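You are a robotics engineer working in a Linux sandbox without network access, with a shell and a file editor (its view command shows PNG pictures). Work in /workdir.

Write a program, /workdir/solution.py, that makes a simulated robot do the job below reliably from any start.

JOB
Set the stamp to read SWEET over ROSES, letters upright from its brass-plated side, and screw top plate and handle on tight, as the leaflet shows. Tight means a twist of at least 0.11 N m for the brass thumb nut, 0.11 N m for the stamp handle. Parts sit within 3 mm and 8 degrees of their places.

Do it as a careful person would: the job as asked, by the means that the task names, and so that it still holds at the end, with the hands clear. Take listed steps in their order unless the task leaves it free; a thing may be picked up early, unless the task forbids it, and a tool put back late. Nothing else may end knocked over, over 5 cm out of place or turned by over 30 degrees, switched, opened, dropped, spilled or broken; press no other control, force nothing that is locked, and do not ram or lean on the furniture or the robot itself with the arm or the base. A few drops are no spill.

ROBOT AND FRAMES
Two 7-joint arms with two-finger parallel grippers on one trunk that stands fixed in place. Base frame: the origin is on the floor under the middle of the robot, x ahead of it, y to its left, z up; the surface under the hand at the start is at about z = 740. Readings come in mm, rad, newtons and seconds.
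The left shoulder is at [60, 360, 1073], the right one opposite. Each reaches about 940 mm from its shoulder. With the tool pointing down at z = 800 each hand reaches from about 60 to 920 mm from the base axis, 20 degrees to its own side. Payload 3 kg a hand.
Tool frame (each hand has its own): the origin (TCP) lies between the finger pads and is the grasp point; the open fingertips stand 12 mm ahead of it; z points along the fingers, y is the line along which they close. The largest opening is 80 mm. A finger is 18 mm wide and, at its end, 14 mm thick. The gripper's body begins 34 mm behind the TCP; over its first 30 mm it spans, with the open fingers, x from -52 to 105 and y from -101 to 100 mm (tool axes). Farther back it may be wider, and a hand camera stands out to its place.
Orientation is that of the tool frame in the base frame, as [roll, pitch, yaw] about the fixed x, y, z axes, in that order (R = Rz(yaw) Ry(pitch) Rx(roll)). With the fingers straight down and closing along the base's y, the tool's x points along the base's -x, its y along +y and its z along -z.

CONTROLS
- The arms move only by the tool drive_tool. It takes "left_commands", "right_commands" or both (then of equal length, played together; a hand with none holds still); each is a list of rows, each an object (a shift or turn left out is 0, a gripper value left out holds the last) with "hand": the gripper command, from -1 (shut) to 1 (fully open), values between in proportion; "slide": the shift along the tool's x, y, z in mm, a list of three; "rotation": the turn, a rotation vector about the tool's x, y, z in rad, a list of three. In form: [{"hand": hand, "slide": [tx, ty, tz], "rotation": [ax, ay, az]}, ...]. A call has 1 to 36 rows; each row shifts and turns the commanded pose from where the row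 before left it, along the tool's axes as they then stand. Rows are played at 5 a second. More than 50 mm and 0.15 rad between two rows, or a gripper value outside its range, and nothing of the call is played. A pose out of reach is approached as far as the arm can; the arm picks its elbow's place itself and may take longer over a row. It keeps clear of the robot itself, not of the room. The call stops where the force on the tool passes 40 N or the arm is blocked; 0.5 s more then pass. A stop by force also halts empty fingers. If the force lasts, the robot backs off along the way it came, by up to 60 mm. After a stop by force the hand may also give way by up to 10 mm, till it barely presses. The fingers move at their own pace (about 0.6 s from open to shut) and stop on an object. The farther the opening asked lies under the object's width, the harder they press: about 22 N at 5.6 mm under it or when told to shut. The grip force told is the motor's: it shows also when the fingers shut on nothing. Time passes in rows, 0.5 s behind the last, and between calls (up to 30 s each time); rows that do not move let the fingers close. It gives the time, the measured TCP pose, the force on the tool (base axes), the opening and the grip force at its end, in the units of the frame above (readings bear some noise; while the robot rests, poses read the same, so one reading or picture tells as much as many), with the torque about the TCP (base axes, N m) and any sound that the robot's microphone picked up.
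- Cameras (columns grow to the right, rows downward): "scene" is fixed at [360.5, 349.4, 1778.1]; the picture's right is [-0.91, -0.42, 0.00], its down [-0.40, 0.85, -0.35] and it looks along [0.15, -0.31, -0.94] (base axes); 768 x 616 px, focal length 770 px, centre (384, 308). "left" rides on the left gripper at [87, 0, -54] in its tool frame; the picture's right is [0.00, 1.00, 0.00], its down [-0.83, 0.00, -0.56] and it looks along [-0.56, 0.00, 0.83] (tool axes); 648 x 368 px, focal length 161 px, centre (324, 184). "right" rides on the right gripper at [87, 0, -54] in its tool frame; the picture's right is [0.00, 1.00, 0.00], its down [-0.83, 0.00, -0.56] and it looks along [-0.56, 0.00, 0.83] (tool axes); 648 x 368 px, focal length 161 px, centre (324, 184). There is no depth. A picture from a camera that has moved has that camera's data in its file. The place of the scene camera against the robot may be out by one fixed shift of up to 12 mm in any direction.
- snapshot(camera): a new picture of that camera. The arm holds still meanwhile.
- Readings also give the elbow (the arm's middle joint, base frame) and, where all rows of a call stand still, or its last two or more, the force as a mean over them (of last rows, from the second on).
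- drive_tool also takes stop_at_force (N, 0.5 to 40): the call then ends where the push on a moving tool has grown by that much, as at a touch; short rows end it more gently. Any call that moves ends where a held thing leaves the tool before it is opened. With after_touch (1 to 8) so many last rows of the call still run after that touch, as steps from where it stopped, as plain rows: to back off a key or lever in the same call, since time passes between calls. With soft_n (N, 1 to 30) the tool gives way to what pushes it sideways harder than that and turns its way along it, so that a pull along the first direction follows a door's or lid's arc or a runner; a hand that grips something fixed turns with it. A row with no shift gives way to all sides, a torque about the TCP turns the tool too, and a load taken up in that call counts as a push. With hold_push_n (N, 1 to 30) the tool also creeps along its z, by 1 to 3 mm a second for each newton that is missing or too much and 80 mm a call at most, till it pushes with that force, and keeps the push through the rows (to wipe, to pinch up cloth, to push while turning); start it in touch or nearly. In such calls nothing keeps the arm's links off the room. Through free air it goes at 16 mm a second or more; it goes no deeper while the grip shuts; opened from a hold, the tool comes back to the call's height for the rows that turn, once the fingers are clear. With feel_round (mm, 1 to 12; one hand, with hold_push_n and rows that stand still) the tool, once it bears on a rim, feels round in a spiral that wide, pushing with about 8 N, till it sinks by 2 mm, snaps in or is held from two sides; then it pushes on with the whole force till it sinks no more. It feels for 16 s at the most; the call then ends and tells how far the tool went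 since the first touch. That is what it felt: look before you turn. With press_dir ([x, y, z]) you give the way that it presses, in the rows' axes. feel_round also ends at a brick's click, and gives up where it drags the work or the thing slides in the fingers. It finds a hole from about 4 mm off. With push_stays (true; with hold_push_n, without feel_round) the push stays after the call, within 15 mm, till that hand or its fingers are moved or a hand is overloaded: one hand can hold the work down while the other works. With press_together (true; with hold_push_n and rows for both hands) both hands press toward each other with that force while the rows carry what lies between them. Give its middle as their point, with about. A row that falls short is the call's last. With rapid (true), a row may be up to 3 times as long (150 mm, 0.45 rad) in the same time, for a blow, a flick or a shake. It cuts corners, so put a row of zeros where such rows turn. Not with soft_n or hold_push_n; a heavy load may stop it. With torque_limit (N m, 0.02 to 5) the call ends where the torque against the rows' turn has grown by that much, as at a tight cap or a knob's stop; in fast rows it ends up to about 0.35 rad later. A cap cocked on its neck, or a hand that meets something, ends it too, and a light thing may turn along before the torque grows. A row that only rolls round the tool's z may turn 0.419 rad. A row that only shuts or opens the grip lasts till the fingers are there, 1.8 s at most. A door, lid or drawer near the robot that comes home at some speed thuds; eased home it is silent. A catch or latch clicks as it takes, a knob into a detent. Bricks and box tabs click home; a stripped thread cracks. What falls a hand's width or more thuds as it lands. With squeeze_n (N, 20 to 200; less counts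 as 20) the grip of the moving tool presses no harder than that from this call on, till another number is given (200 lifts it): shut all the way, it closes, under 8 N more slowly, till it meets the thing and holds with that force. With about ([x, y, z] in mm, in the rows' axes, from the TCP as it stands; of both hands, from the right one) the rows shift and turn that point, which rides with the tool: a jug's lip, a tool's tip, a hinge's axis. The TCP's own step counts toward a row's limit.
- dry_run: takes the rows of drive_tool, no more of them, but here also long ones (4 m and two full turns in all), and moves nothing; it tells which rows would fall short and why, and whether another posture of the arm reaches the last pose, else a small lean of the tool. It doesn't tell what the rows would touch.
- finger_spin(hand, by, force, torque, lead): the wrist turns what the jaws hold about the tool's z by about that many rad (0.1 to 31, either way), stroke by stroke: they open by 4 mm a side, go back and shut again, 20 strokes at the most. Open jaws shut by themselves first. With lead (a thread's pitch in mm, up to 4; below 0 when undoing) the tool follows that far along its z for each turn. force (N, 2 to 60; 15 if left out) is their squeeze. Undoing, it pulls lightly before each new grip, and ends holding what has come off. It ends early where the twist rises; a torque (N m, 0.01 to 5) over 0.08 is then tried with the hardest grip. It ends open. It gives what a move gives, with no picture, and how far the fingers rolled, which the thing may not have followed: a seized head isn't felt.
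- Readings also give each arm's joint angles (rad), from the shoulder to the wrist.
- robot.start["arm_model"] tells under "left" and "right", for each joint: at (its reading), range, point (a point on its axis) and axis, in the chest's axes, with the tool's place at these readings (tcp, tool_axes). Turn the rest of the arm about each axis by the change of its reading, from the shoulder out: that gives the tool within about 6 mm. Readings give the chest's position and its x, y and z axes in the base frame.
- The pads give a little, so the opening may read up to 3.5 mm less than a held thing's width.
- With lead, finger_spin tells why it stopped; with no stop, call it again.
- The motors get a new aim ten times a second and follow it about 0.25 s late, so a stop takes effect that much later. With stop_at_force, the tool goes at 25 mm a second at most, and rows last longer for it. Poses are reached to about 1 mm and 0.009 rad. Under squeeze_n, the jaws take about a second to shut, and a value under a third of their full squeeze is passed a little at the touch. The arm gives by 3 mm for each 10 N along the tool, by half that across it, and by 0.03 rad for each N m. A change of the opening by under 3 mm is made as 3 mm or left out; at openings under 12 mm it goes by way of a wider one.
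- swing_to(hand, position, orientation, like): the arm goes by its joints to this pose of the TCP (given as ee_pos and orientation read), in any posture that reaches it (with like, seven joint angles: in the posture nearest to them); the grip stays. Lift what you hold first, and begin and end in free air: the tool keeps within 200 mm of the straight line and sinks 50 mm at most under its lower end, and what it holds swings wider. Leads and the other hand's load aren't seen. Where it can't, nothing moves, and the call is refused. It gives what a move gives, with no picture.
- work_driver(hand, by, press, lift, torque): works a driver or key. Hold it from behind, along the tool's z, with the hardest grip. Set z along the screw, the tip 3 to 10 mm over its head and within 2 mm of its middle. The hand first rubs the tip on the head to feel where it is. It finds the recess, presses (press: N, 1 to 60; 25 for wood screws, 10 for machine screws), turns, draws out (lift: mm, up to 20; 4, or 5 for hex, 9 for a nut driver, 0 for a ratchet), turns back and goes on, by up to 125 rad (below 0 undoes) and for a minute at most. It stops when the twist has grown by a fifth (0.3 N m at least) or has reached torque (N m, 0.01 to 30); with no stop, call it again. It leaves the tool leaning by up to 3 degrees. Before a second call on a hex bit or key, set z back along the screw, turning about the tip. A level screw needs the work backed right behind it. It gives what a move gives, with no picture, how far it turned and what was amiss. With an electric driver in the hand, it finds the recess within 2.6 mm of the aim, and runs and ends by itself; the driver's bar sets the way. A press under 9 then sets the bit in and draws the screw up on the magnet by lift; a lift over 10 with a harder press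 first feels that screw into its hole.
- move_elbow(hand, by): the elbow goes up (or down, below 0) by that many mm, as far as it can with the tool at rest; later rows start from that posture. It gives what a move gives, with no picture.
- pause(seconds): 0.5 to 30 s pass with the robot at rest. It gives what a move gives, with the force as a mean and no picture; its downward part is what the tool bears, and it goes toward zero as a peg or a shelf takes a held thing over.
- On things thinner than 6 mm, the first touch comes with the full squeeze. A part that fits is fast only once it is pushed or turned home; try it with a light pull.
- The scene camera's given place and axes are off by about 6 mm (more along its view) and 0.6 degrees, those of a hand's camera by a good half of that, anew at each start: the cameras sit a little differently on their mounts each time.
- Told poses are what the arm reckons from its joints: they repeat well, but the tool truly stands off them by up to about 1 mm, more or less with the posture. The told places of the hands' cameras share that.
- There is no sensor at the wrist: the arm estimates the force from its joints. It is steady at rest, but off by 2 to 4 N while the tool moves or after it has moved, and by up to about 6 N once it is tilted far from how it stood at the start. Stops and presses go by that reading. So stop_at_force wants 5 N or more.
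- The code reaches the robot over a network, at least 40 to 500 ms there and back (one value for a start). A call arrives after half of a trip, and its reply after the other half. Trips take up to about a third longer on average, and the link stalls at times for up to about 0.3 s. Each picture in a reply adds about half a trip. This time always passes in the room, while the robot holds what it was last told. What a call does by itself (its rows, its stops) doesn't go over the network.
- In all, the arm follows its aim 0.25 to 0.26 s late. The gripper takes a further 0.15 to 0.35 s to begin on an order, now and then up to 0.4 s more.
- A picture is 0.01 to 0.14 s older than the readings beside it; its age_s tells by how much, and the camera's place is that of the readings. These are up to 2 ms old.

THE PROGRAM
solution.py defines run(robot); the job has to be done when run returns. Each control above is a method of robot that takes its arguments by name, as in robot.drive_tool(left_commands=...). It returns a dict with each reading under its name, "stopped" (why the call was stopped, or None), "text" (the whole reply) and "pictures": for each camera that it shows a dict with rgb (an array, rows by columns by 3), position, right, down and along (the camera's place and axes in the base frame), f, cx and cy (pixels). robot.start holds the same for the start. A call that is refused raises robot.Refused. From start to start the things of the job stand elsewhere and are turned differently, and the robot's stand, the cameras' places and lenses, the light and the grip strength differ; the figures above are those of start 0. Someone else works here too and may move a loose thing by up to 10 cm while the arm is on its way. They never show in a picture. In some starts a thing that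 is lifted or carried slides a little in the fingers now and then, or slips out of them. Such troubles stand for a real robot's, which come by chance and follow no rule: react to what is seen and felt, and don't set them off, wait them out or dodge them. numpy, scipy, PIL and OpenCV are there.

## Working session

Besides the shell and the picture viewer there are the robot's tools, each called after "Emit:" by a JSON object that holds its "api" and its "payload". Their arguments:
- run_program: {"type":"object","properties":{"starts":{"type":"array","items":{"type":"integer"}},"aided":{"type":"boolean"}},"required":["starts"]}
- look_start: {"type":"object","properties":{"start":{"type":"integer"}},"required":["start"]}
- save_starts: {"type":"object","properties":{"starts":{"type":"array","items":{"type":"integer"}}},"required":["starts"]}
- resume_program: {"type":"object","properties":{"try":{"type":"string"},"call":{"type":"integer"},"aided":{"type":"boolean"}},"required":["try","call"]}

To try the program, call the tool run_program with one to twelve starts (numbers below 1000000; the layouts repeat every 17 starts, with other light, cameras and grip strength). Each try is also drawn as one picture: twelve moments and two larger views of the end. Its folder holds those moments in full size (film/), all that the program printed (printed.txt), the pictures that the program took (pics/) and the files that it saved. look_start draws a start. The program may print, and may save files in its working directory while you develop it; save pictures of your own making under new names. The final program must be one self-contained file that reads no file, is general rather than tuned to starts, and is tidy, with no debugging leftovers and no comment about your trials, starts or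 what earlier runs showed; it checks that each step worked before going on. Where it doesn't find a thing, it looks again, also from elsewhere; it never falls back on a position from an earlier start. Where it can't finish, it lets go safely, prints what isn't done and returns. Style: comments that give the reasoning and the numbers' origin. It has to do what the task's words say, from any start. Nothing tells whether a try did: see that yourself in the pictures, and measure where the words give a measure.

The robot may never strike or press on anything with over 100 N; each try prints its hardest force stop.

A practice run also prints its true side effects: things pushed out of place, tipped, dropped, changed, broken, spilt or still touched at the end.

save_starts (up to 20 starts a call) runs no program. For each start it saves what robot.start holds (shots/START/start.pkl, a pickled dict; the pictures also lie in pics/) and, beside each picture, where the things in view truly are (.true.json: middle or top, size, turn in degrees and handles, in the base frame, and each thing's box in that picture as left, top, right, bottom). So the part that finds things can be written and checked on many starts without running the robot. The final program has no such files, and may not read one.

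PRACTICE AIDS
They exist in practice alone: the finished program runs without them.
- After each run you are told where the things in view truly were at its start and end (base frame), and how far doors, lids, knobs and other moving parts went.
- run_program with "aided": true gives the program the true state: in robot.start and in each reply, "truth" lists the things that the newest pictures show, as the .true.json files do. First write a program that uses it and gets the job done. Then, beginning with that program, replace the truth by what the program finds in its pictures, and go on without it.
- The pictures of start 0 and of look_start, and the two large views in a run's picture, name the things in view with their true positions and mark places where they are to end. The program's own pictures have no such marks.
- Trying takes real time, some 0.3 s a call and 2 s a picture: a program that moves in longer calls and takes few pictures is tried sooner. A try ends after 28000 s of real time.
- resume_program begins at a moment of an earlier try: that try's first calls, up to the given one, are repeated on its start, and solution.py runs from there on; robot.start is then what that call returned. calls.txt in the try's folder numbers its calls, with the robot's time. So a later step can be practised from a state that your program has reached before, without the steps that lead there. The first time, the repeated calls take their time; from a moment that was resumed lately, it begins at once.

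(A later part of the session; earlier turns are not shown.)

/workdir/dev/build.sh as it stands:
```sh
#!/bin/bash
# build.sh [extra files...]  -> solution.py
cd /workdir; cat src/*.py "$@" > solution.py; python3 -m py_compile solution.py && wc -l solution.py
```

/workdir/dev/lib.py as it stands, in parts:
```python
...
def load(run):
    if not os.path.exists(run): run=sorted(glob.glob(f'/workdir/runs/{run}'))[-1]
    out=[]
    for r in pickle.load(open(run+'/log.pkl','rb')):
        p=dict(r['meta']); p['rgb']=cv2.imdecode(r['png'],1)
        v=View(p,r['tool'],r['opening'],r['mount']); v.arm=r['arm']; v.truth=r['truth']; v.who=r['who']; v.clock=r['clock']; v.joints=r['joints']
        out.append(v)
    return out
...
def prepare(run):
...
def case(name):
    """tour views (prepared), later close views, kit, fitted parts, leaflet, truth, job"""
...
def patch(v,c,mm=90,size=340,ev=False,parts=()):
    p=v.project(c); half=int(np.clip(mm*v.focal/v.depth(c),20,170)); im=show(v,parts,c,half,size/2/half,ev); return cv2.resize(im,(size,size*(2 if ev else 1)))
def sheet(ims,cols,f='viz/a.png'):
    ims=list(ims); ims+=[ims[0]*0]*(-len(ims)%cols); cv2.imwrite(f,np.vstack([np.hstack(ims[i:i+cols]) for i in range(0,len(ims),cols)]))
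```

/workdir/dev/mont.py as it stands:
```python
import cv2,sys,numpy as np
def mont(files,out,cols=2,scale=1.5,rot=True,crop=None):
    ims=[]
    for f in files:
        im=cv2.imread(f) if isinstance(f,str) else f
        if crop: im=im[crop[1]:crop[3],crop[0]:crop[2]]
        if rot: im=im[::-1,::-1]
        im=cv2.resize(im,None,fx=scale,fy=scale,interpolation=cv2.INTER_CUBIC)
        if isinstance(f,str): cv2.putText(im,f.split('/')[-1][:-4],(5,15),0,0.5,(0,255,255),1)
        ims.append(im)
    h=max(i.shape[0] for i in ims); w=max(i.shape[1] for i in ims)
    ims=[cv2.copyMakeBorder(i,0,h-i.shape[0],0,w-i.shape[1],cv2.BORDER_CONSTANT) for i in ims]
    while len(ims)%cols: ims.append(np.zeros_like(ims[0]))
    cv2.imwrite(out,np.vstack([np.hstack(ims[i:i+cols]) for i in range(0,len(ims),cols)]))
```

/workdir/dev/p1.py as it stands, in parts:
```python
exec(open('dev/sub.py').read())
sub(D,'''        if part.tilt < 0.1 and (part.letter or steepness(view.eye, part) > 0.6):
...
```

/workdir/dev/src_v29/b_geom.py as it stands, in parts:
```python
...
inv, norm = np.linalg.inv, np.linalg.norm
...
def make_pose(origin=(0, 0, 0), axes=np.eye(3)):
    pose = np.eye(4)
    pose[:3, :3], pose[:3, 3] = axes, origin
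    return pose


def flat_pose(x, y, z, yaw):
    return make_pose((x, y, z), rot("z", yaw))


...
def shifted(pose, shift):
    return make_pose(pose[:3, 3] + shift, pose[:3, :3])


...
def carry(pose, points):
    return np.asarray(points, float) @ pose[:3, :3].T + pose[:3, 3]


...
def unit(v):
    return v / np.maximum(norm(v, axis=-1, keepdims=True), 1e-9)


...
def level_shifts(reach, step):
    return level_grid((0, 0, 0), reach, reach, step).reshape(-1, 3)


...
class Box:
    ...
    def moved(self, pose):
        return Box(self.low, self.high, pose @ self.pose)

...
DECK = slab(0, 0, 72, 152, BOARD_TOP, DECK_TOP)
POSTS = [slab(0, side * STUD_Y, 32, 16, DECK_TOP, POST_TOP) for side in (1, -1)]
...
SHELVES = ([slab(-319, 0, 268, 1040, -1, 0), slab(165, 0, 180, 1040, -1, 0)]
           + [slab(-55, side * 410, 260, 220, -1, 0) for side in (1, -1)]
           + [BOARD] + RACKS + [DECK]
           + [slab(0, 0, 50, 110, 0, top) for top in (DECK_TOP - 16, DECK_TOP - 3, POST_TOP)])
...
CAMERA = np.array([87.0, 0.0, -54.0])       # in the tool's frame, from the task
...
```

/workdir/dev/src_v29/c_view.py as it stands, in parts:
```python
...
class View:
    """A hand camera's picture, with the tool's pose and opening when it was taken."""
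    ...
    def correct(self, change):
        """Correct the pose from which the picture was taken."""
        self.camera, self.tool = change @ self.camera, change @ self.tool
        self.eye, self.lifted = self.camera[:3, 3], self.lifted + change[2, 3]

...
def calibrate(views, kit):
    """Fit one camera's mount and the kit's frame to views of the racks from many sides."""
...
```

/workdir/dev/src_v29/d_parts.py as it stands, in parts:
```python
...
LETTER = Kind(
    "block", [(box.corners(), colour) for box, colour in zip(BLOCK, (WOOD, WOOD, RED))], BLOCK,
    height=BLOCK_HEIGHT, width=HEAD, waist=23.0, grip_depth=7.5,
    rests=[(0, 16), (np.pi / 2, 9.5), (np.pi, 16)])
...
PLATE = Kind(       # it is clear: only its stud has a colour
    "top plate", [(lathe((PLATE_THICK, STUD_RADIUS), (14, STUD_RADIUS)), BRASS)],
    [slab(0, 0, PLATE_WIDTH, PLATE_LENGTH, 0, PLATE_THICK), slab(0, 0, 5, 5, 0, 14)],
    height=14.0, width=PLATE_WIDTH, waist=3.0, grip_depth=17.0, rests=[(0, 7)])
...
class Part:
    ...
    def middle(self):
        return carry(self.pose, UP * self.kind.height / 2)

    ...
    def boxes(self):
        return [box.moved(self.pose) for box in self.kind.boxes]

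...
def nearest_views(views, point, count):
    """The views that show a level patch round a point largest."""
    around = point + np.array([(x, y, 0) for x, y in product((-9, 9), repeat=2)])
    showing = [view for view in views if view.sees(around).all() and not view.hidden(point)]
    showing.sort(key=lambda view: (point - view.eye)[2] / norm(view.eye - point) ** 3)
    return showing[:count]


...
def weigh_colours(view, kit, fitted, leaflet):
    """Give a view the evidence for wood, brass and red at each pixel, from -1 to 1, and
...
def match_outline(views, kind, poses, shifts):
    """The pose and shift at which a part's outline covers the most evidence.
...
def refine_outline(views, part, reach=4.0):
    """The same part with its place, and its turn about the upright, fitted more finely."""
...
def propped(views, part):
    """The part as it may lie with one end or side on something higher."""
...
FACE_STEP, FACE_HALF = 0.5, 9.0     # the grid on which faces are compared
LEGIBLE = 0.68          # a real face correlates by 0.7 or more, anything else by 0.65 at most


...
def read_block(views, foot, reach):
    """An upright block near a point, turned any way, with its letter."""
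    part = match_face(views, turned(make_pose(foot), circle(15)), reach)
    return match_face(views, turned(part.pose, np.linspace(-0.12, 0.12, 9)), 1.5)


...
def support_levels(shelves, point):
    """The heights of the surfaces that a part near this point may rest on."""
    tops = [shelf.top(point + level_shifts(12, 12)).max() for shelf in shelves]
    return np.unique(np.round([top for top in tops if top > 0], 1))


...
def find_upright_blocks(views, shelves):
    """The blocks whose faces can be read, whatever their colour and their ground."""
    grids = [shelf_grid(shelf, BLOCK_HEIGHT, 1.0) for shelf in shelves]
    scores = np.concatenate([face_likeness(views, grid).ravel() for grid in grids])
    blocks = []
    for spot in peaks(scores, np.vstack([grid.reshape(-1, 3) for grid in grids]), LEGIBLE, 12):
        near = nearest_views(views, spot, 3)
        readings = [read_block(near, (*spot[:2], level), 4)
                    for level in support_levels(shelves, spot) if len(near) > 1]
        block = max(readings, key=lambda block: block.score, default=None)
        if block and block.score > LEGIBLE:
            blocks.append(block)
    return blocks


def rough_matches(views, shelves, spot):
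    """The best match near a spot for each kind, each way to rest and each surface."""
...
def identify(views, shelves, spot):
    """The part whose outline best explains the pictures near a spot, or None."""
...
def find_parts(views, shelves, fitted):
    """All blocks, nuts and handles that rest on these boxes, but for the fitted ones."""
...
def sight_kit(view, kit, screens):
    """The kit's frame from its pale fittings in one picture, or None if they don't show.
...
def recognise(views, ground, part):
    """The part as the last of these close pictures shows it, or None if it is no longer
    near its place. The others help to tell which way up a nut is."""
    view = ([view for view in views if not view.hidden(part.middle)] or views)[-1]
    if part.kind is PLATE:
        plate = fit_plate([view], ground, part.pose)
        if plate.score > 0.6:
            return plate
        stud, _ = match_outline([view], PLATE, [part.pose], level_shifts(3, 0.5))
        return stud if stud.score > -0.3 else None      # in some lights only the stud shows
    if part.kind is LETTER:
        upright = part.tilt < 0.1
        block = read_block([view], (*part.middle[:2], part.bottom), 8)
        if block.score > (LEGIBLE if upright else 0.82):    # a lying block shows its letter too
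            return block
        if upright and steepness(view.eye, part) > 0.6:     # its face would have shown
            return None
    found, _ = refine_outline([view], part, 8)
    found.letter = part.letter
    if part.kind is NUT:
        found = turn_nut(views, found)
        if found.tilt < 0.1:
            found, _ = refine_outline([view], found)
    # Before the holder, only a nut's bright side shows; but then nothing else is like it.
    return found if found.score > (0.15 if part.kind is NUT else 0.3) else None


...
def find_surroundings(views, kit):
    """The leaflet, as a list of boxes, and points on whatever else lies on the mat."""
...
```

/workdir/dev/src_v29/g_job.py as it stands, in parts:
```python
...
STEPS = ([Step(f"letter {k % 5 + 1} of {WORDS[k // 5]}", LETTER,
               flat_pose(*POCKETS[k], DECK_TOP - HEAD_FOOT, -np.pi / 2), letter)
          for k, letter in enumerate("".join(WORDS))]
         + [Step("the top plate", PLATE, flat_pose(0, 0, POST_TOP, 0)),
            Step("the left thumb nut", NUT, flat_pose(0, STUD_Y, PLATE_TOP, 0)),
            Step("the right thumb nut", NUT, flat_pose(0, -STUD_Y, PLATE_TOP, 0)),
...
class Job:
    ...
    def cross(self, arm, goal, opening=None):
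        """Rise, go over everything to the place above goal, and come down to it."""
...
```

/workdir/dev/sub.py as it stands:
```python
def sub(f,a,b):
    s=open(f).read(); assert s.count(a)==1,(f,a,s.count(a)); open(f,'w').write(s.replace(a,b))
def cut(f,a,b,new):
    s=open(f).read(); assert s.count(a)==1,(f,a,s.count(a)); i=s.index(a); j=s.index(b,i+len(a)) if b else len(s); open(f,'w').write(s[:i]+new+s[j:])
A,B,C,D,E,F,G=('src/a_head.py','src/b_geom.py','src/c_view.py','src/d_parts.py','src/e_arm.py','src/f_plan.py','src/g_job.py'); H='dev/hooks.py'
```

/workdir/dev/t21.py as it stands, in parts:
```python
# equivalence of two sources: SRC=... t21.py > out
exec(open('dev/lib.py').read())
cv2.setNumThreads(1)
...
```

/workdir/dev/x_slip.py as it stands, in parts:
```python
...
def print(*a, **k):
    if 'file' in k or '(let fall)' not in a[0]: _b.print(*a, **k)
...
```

View /workdir/viz/a.png

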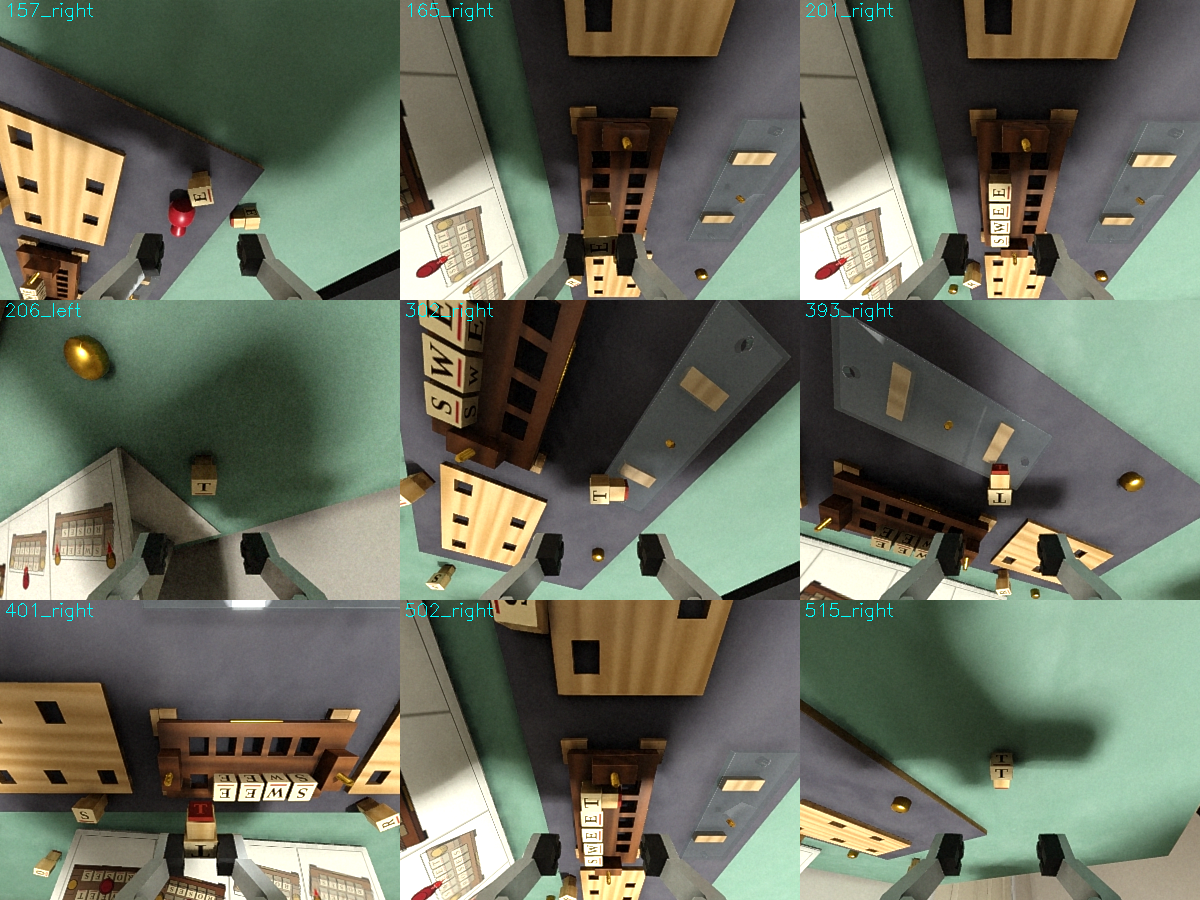

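```bash
cd /workdir; export OMP_NUM_THREADS=1 OPENBLAS_NUM_THREADS=1; cat runs/031_start141/pics/393_right.json | tr -d ' \n' | cut -c1-700; echo; cat >> dev/lib.py <<'EOF'
def pic(run,name,opening=80,mount=np.zeros(6)):
    """a view from a clean run's saved picture; the tool is derived from the camera"""
    m=json.load(open(f'/workdir/runs/{run}/pics/{name}.json')); m['rgb']=cv2.imread(f'/workdir/runs/{run}/pics/{name}.png')[...,::-1].copy()
    cam=make_pose(m['position'],np.array([m[k] for k in('right','down','along')]).T); a=unit(np.array([-.56,0,.83])); r=np.array([0,1.,0])
    v=View(m,cam@inv(make_pose(CAMERA,np.c_[r,np.cross(a,r),a])),opening,mount); v.arm=name.split('_')[1]; v.name=name; return v
def pics(run,lo,hi): return [os.path.basename(f)[:-4] for f in sorted(glob.glob(f'/workdir/runs/{run}/pics/*t.png')) if lo<=int(os.path.basename(f).split('_')[0])<=hi]
def rebuild(run,lo,hi,kit,done):
    VV=[pic(run,n) for n in pics(run,lo,hi)]; M={}; K={}
    for a in('left','right'):
        W=[v for v in VV if v.arm==a]; M[a],K[a],sh=calibrate(W,kit)
    kit=shifted(K['left'],(K['right']-K['left'])[:3,3]/2)
    for v in VV: v.correct(kit@inv(K[v.arm]))
    lf,heaps=find_surroundings(VV,kit); fitted=[Part(s.kind,kit@s.seat) for s in STEPS[:done]]
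    for v in VV: weigh_colours(v,kit,[b for p in fitted for b in p.boxes()],lf)
    return VV,kit,M,lf,fitted
EOF
cat > /tmp/t.py <<'EOF'
exec(open('dev/lib.py').read())
run='031_start141'
for lo,hi,close in((222,298,'302_right'),(310,389,'393_right')):
    VV,kit,M,lf,fitted=rebuild(run,lo,hi,flat_pose(672,-10,740,0),4)
    found=find_parts(VV,[s.moved(kit) for s in SHELVES],fitted)
    p=min(found,key=lambda p:norm(carry(inv(kit),p.middle)[:2]-(-80,60)))
    print(p.kind.name,p.letter,p.tilt,p.score,carry(inv(kit),p.middle),p.bottom-740)
    v=pic(run,close,46,M['right']); sight_kit(v,kit,[b.moved(kit) for b in [DECK]+POSTS]); weigh_colours(v,kit,[b for q in fitted for b in q.boxes()],lf)
    b=read_block([v],(*p.middle[:2],p.bottom),8); print(' read',b.letter,b.score,carry(inv(kit),b.middle), 'outline as upright',refine_outline([v],b,2)[1],'as was',refine_outline([v],p,8)[1])
    r=recognise([v],None,p); print(' recog',r.letter,r.tilt,r.score)
    near=nearest_views(VV,p.middle,5)
    sheet([patch(w,p.middle,45,260,False,[p]) for w in near]+[patch(v,p.middle,45,260,False,[r])],6,f'viz/b{lo}.png')
cv2.imwrite('viz/a.png',np.vstack([cv2.imread(f'viz/b{lo}.png') for lo in(222,310)]))
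EOF
python3 /tmp/t.py
```

```text
{"position":[501.3,7.7,890.7],"right":[-0.471,0.8822,0.0016],"down":[0.7318,0.3897,0.5591],"along":[0.4926,0.2645,-0.8291],"f":161.4,"cx":324.0,"cy":184.0,"age_s":0.034}

block T 0.0 0.7305635809898376 [-96.69  60.06  25.  ] 9.0
 read T 0.7229976058006287 [-97.02  60.45  25.  ] outline as upright 665.41174 as was 668.3888
 recog T 0.0 0.7229976058006287
block T 0.0 0.6957109570503235 [-95.56  58.37  25.  ] 9.0
 read T 0.7897096872329712 [-94.84  58.33  25.  ] outline as upright 799.9208 as was 801.9197
 recog T 0.0 0.7897096872329712
```

View /workdir/viz/a.png

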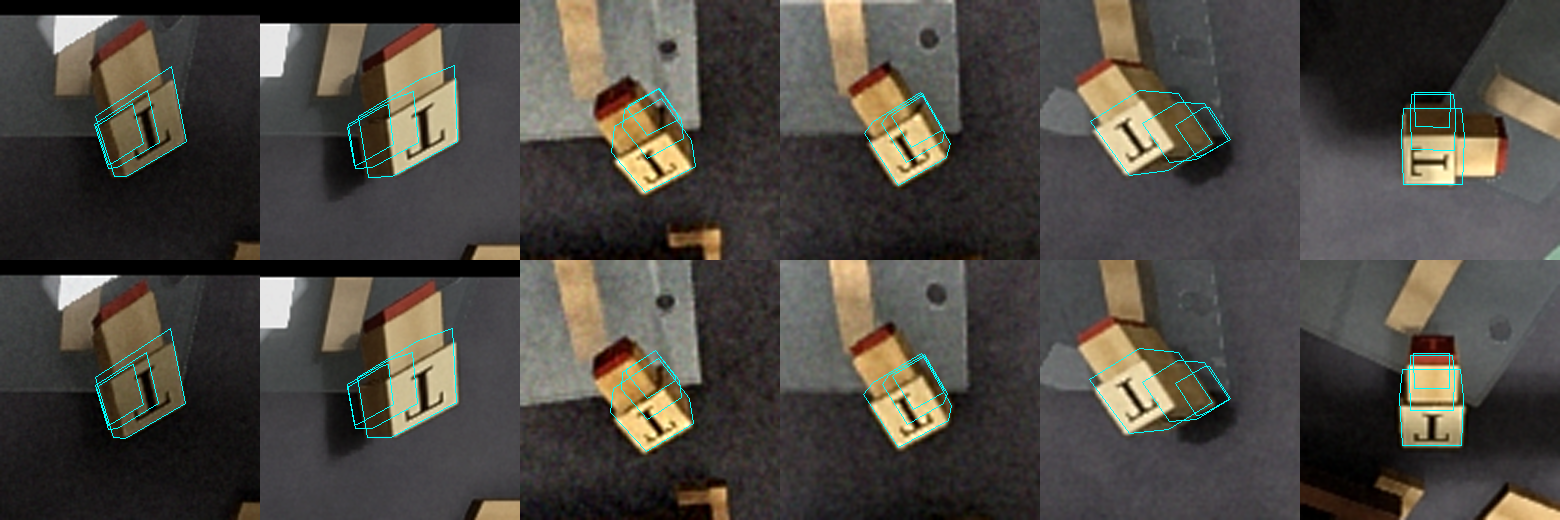

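```bash
cd /workdir; export OMP_NUM_THREADS=1 OPENBLAS_NUM_THREADS=1; cat > dev/t22.py <<'EOF'
# upright readings against the best outline
exec(open('dev/lib.py').read())
def one(name):
    if name.startswith('031'):
        VV,kit,M,lf,fitted=rebuild('031_start141',*map(int,name.split(':')[1:]),flat_pose(672,-10,740,0),4)
    elif os.path.exists(f'dev/cases/{name}.pkl'): VV,X,kit,fitted,lf,T,j=case(name)
    else: VV,kit,fitted,T=prepare(name)
    shelves=[s.moved(kit) for s in SHELVES]; out=[]
    for b in find_upright_blocks(VV,shelves):
        if any(norm(b.middle-o.middle)<8 for o in fitted): continue
        if b.score>0.84: out.append(f'{b.score:.2f}'); continue
        near=nearest_views(VV,b.middle,5); u,tu=match_outline(near,LETTER,[b.pose],level_shifts(1,1)); o=identify(VV,shelves,b.middle)
        to=o and match_outline(near,o.kind,[o.pose],level_shifts(1,1))[1]
        out.append(f"[{b.score:.2f} up {u.score:.2f} "+(f"{o.kind.name[:3]}~{o.tilt:.1f} {o.score:.2f} x{to/max(tu,1):.2f}]" if o else 'None]'))
    print(name,' '.join(out),flush=True)
from multiprocessing import Pool
cv2.setNumThreads(1); Pool(2).map(one,['031:222:298','031:310:389']+[os.path.basename(f)[6:-4] for f in sorted(glob.glob('dev/cache_*'))]+[f'026_start{s}_9999' for s in (86,88,89,92,94,97)],1)
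EOF
timeout 570 python3 dev/t22.py
```

```text
031:222:298 0.93 [0.81 up 0.64 blo~0.0 0.66 x1.02] 0.84 0.87 [0.73 up 0.56 blo~0.0 0.57 x1.01]
031:310:389 0.90 [0.83 up 0.65 blo~0.0 0.66 x1.02] [0.70 up 0.57 blo~0.0 0.58 x1.00] 0.86 0.86
011_start34 0.90 0.89 0.89 0.89 0.92 0.89 0.90 0.84
011_start36 0.87 0.88 0.89 0.88 0.90 0.90 0.85 0.87 [0.77 up 0.65 blo~0.0 0.66 x1.01]
011_start39 0.88 [0.75 up 0.60 blo~0.0 0.63 x1.05] 0.92 0.93 0.87 0.90 0.89 [0.76 up 0.59 blo~0.0 0.59 x1.01]
011_start40 0.92 0.86 0.86 0.87 0.93 0.85 0.89 0.88 0.87
011_start43 0.92 [0.82 up 0.62 blo~0.0 0.63 x1.01] 0.88 0.92 [0.83 up 0.58 blo~0.0 0.58 x1.01] 0.92 0.90 [0.71 up 0.58 blo~0.0 0.58 x1.02] 0.85
011_start44 0.88 0.92 0.94 0.90 0.91 0.85 0.86 0.86
012_start37 0.90 0.89 0.90 0.91 0.89 0.91 0.89 0.91 [0.69 up 0.60 blo~0.0 0.61 x1.01]
012_start38 0.87 0.90 0.91 0.89 0.89 [0.81 up 0.62 blo~0.0 0.62 x1.00] 0.91 [0.79 up 0.51 blo~0.0 0.51 x1.01] 0.87 0.91
012_start41 0.89 0.91 0.88 0.88 0.91 [0.78 up 0.56 blo~0.0 0.56 x1.02] [0.80 up 0.57 blo~0.0 0.57 x1.00] 0.90 0.90 0.89
012_start42 0.93 [0.80 up 0.54 blo~0.0 0.53 x1.00] 0.90 [0.83 up 0.69 blo~0.0 0.71 x1.01] [0.83 up 0.68 blo~0.0 0.69 x1.01] 0.90 [0.80 up 0.63 blo~0.0 0.64 x1.01] 0.88 0.85 [0.81 up 0.75 blo~0.0 0.76 x1.00]
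012_start45 0.86 0.93 0.87 0.92 0.86 0.87 0.92 0.90 0.93 [0.84 up 0.74 blo~0.0 0.75 x1.02]
012_start46 0.85 0.86 0.90 0.88 0.88 0.86 0.87 0.90 0.85
012_start47 0.90 0.87 0.87 [0.81 up 0.58 blo~0.0 0.59 x1.00] 0.90 0.89 0.89 [0.84 up 0.69 blo~0.0 0.71 x1.03] 0.92 0.90
012_start48 0.85 0.91 0.87 0.88 [0.77 up 0.73 blo~0.0 0.72 x0.98] 0.87 0.86 0.88 0.87 [0.73 up 0.67 blo~0.0 0.68 x1.02]
012_start49 0.92 0.93 0.92 0.91 0.93 0.90 0.89 0.90 0.91 0.91
012_start50 [0.80 up 0.63 blo~0.0 0.64 x1.01] [0.79 up 0.66 blo~0.0 0.67 x1.02] 0.90 [0.84 up 0.70 blo~0.0 0.70 x1.00] 0.84 0.84 [0.79 up 0.76 blo~0.0 0.76 x0.99] 0.86 [0.71 up 0.62 blo~0.0 0.63 x1.01] [0.78 up 0.65 blo~0.0 0.66 x0.99]
026_start86_9999 [0.83 up 0.44 blo~0.0 0.46 x1.02] 0.90 0.89
026_start88_9999 0.92 0.92
026_start89_9999 [0.75 up 0.62 blo~0.0 0.63 x1.00]
026_start92_9999 0.88 0.91 0.88
026_start94_9999 0.92 0.85 0.89 0.84 0.91
026_start97_9999 0.88 0.90 0.89 0.92
```

```bash
cd /workdir; export OMP_NUM_THREADS=1 OPENBLAS_NUM_THREADS=1; cat > /tmp/t.py <<'EOF'
exec(open('dev/lib.py').read())
run='031_start141'; ims=[]
for lo,hi,close in((222,298,'302_right'),(310,389,'393_right')):
    VV,kit,M,lf,fitted=rebuild(run,lo,hi,flat_pose(672,-10,740,0),4)
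    shelves=[s.moved(kit) for s in SHELVES]+[Part(PLATE,kit@flat_pose(-125,0,17,0)).boxes()[0]]
    b=min(find_upright_blocks(VV,shelves),key=lambda p:norm(carry(inv(kit),p.middle)[:2]-(-80,60)))
    near=nearest_views(VV,b.middle,5); print(b.score,carry(inv(kit),b.middle),match_outline(near,LETTER,[b.pose],level_shifts(1,1))[1], support_levels(shelves,b.middle))
    opts=sorted(rough_matches(near,shelves,b.middle),key=second,reverse=True)
    for p,t in opts[:5]:
        p,t2=refine_outline(near,p); q,t3=propped(near,p) if p.lying else (p,0); q2,t4=propped(near,q) if p.lying else (p,0)
        print(f'  {p.kind.name} {p.tilt:.1f} {carry(inv(kit),p.middle)} {t:.0f} {t2:.0f} | {q.tilt:.2f} {carry(inv(kit),q.middle)} {t3:.0f} s{q.score:.2f} | {q2.tilt:.2f} {t4:.0f}')
    p=max((o for o in opts if o[0].lying),key=second)[0]; q=propped(near,refine_outline(near,p)[0])[0]
    ims+=[patch(w,b.middle,45,260,True,[q]) for w in near]
sheet(ims,5)
EOF
python3 /tmp/t.py
```

```text
0.7305635809898376 [-96.69  60.06  25.  ] 4468.274 [749. 763.]
  block 1.6 [-102.38   56.47   32.5 ] 5386 8917 | 1.57 [-102.38   56.47   32.9 ] 8942 s0.70 | 1.57 8952
  block 0.0 [-96.5   59.94  25.  ] 3253 4543 | 0.00 [-96.5   59.94  25.  ] 0 s0.57 | 0.00 0
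  block 1.6 [-104.54   61.14   18.5 ] 3104 3559 | 1.57 [-102.54   56.54   32.5 ] 8809 s0.70 | 1.57 8809
  block 0.0 [-97.2   54.16  39.  ] 2767 2922 | 0.00 [-97.2   54.16  39.  ] 0 s0.30 | 0.00 0
  block 3.1 [-96.45  63.16  25.  ] 316 154 | 3.14 [-96.45  63.16  25.  ] 0 s0.01 | 3.14 0
0.6957109570503235 [-95.56  58.37  25.  ] 4537.7266 [749. 763.]
  block 1.6 [-101.25   55.09   32.5 ] 5154 8988 | 1.57 [-101.25   55.09   32.9 ] 8999 s0.71 | 1.57 8999
  block 0.0 [-95.06  58.18  25.  ] 3262 4577 | 0.00 [-95.06  58.18  25.  ] 0 s0.58 | 0.00 0
  block 1.6 [-103.41   60.22   18.5 ] 3046 3535 | 1.57 [-101.42   55.21   32.5 ] 8913 s0.70 | 1.51 8933
  block 0.0 [-96.08  52.67  39.  ] 2845 2972 | 0.00 [-96.08  52.67  39.  ] 0 s0.30 | 0.00 0
  block 3.1 [-94.95  61.78  25.  ] 274 235 | 3.14 [-94.95  61.78  25.  ] 0 s0.02 | 3.14 0
```

View /workdir/viz/a.png

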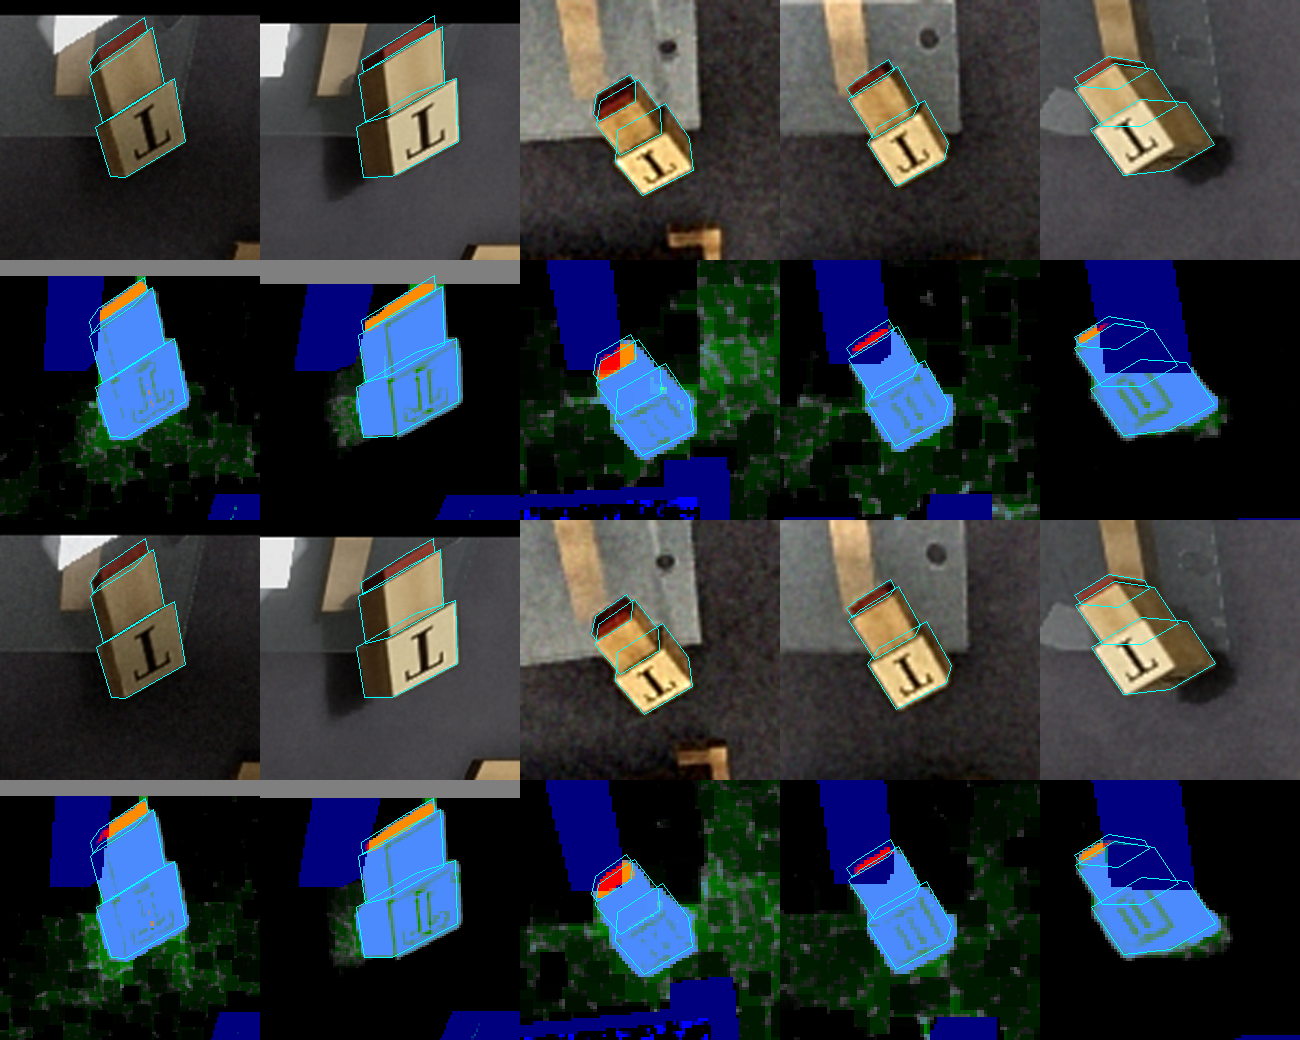

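```bash
cd /workdir; export OMP_NUM_THREADS=1 OPENBLAS_NUM_THREADS=1; python3 - <<'EOF'
exec(open('dev/sub.py').read())
sub(D,'''LEGIBLE = 0.68          # a real face correlates by 0.7 or more, anything else by 0.65 at most
''','''LEGIBLE = 0.68          # a letter correlates by 0.7 or more, anything else by 0.65 at most
SURELY_TOP = 0.82       # the letter on a lying block's side stays under this
''')
sub(D,'''        if block and block.score > LEGIBLE:
            blocks.append(block)
''','''        if block and block.score > LEGIBLE:
            outline = identify(views, shelves, spot) if block.score < SURELY_TOP else None
            if not (outline and outline.kind is LETTER and outline.lying):
                blocks.append(block)
''')
sub(D,"        if block.score > (LEGIBLE if upright else 0.82):    # a lying block shows its letter too\n","        if block.score > (LEGIBLE if upright else SURELY_TOP):\n")
EOF
cat > /tmp/t.py <<'EOF'
exec(open('dev/lib.py').read())
run='031_start141'
for lo,hi,close in((222,298,'302_right'),(310,389,'393_right')):
    VV,kit,M,lf,fitted=rebuild(run,lo,hi,flat_pose(672,-10,740,0),4)
    shelves=[s.moved(kit) for s in SHELVES]+[Part(PLATE,kit@flat_pose(-125,0,17,0)).boxes()[0]]
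    found=find_parts(VV,shelves,fitted); print([(p.letter or p.kind.name[:3],round(p.tilt,1)) for p in found])
    p=min(found,key=lambda p:norm(carry(inv(kit),p.middle)[:2]-(-80,60)))
    v=pic(run,close,46,M['right']); sight_kit(v,kit,[b.moved(kit) for b in [DECK]+POSTS]); weigh_colours(v,kit,[b for q in fitted for b in q.boxes()],lf)
    r=recognise([v],None,p); print(' recog',r.letter,r.tilt,r.score,r.middle-p.middle)
EOF
python3 /tmp/t.py; timeout 480 python3 dev/t13.py old 2>&1 | cut -c1-200
```

```text
[('R', np.float64(0.0)), ('O', np.float64(0.0)), ('S', np.float64(0.0)), ('S', np.float64(0.0)), ('han', np.float64(1.6)), ('blo', np.float64(1.6)), ('blo', np.float64(1.6)), ('thu', np.float64(0.0)), ('thu', np.float64(0.0))]
 recog None 1.5707963267948963 0.7815720765456043 [0.19 0.37 0.  ]
[('R', np.float64(0.0)), ('O', np.float64(0.0)), ('S', np.float64(0.0)), ('S', np.float64(0.0)), ('han', np.float64(1.6)), ('blo', np.float64(1.6)), ('blo', np.float64(1.6)), ('thu', np.float64(0.0)), ('thu', np.float64(0.0))]
 recog None 1.5707963267948963 0.8136122236223033 [0.38 0.   0.  ]
011_start34 13 22s reads 8 real 0.84 false 0.00 BAD [] MISSED []
011_start36 13 24s reads 20 real 0.77 false 0.51 BAD [] MISSED []
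011_start39 13 23s reads 12 real 0.75 false 0.61 BAD ['block~0[207 251  16] s0.67 (T block~0 e2)'] MISSED []
011_start40 13 26s reads 14 real 0.85 false 0.33 BAD [] MISSED []
011_start43 13 21s reads 12 real 0.71 false 0.33 BAD [] MISSED ['andle~89[-139 -227   24]', 'andle~79[ -93 -203   23]']
011_start44 13 23s reads 12 real 0.85 false 0.39 BAD [] MISSED []
012_start37 13 26s reads 12 real 0.69 false 0.00 BAD [] MISSED []
012_start38 13 27s reads 20 real 0.79 false 0.44 BAD [] MISSED []
012_start41 13 24s reads 15 real 0.78 false 0.00 BAD [] MISSED []
012_start42 13 20s reads 13 real 0.80 false 0.41 BAD [] MISSED []
012_start45 13 21s reads 13 real 0.84 false 0.00 BAD [] MISSED []
012_start46 13 22s reads 14 real 0.85 false 0.00 BAD [] MISSED []
012_start47 13 20s reads 15 real 0.81 false 0.51 BAD [] MISSED []
012_start48 13 23s reads 22 real 0.73 false 0.60 BAD [] MISSED []
012_start49 13 21s reads 12 real 0.89 false 0.38 BAD [] MISSED []
012_start50 13 23s reads 12 real 0.71 false 0.00 BAD [] MISSED []
```

```bash
cd /workdir; dev/build.sh dev/hooks.py; df -h /workdir | tail -1
```

```text
2331 solution.py
/dev/vda        252G   16G   66G  20% /
```

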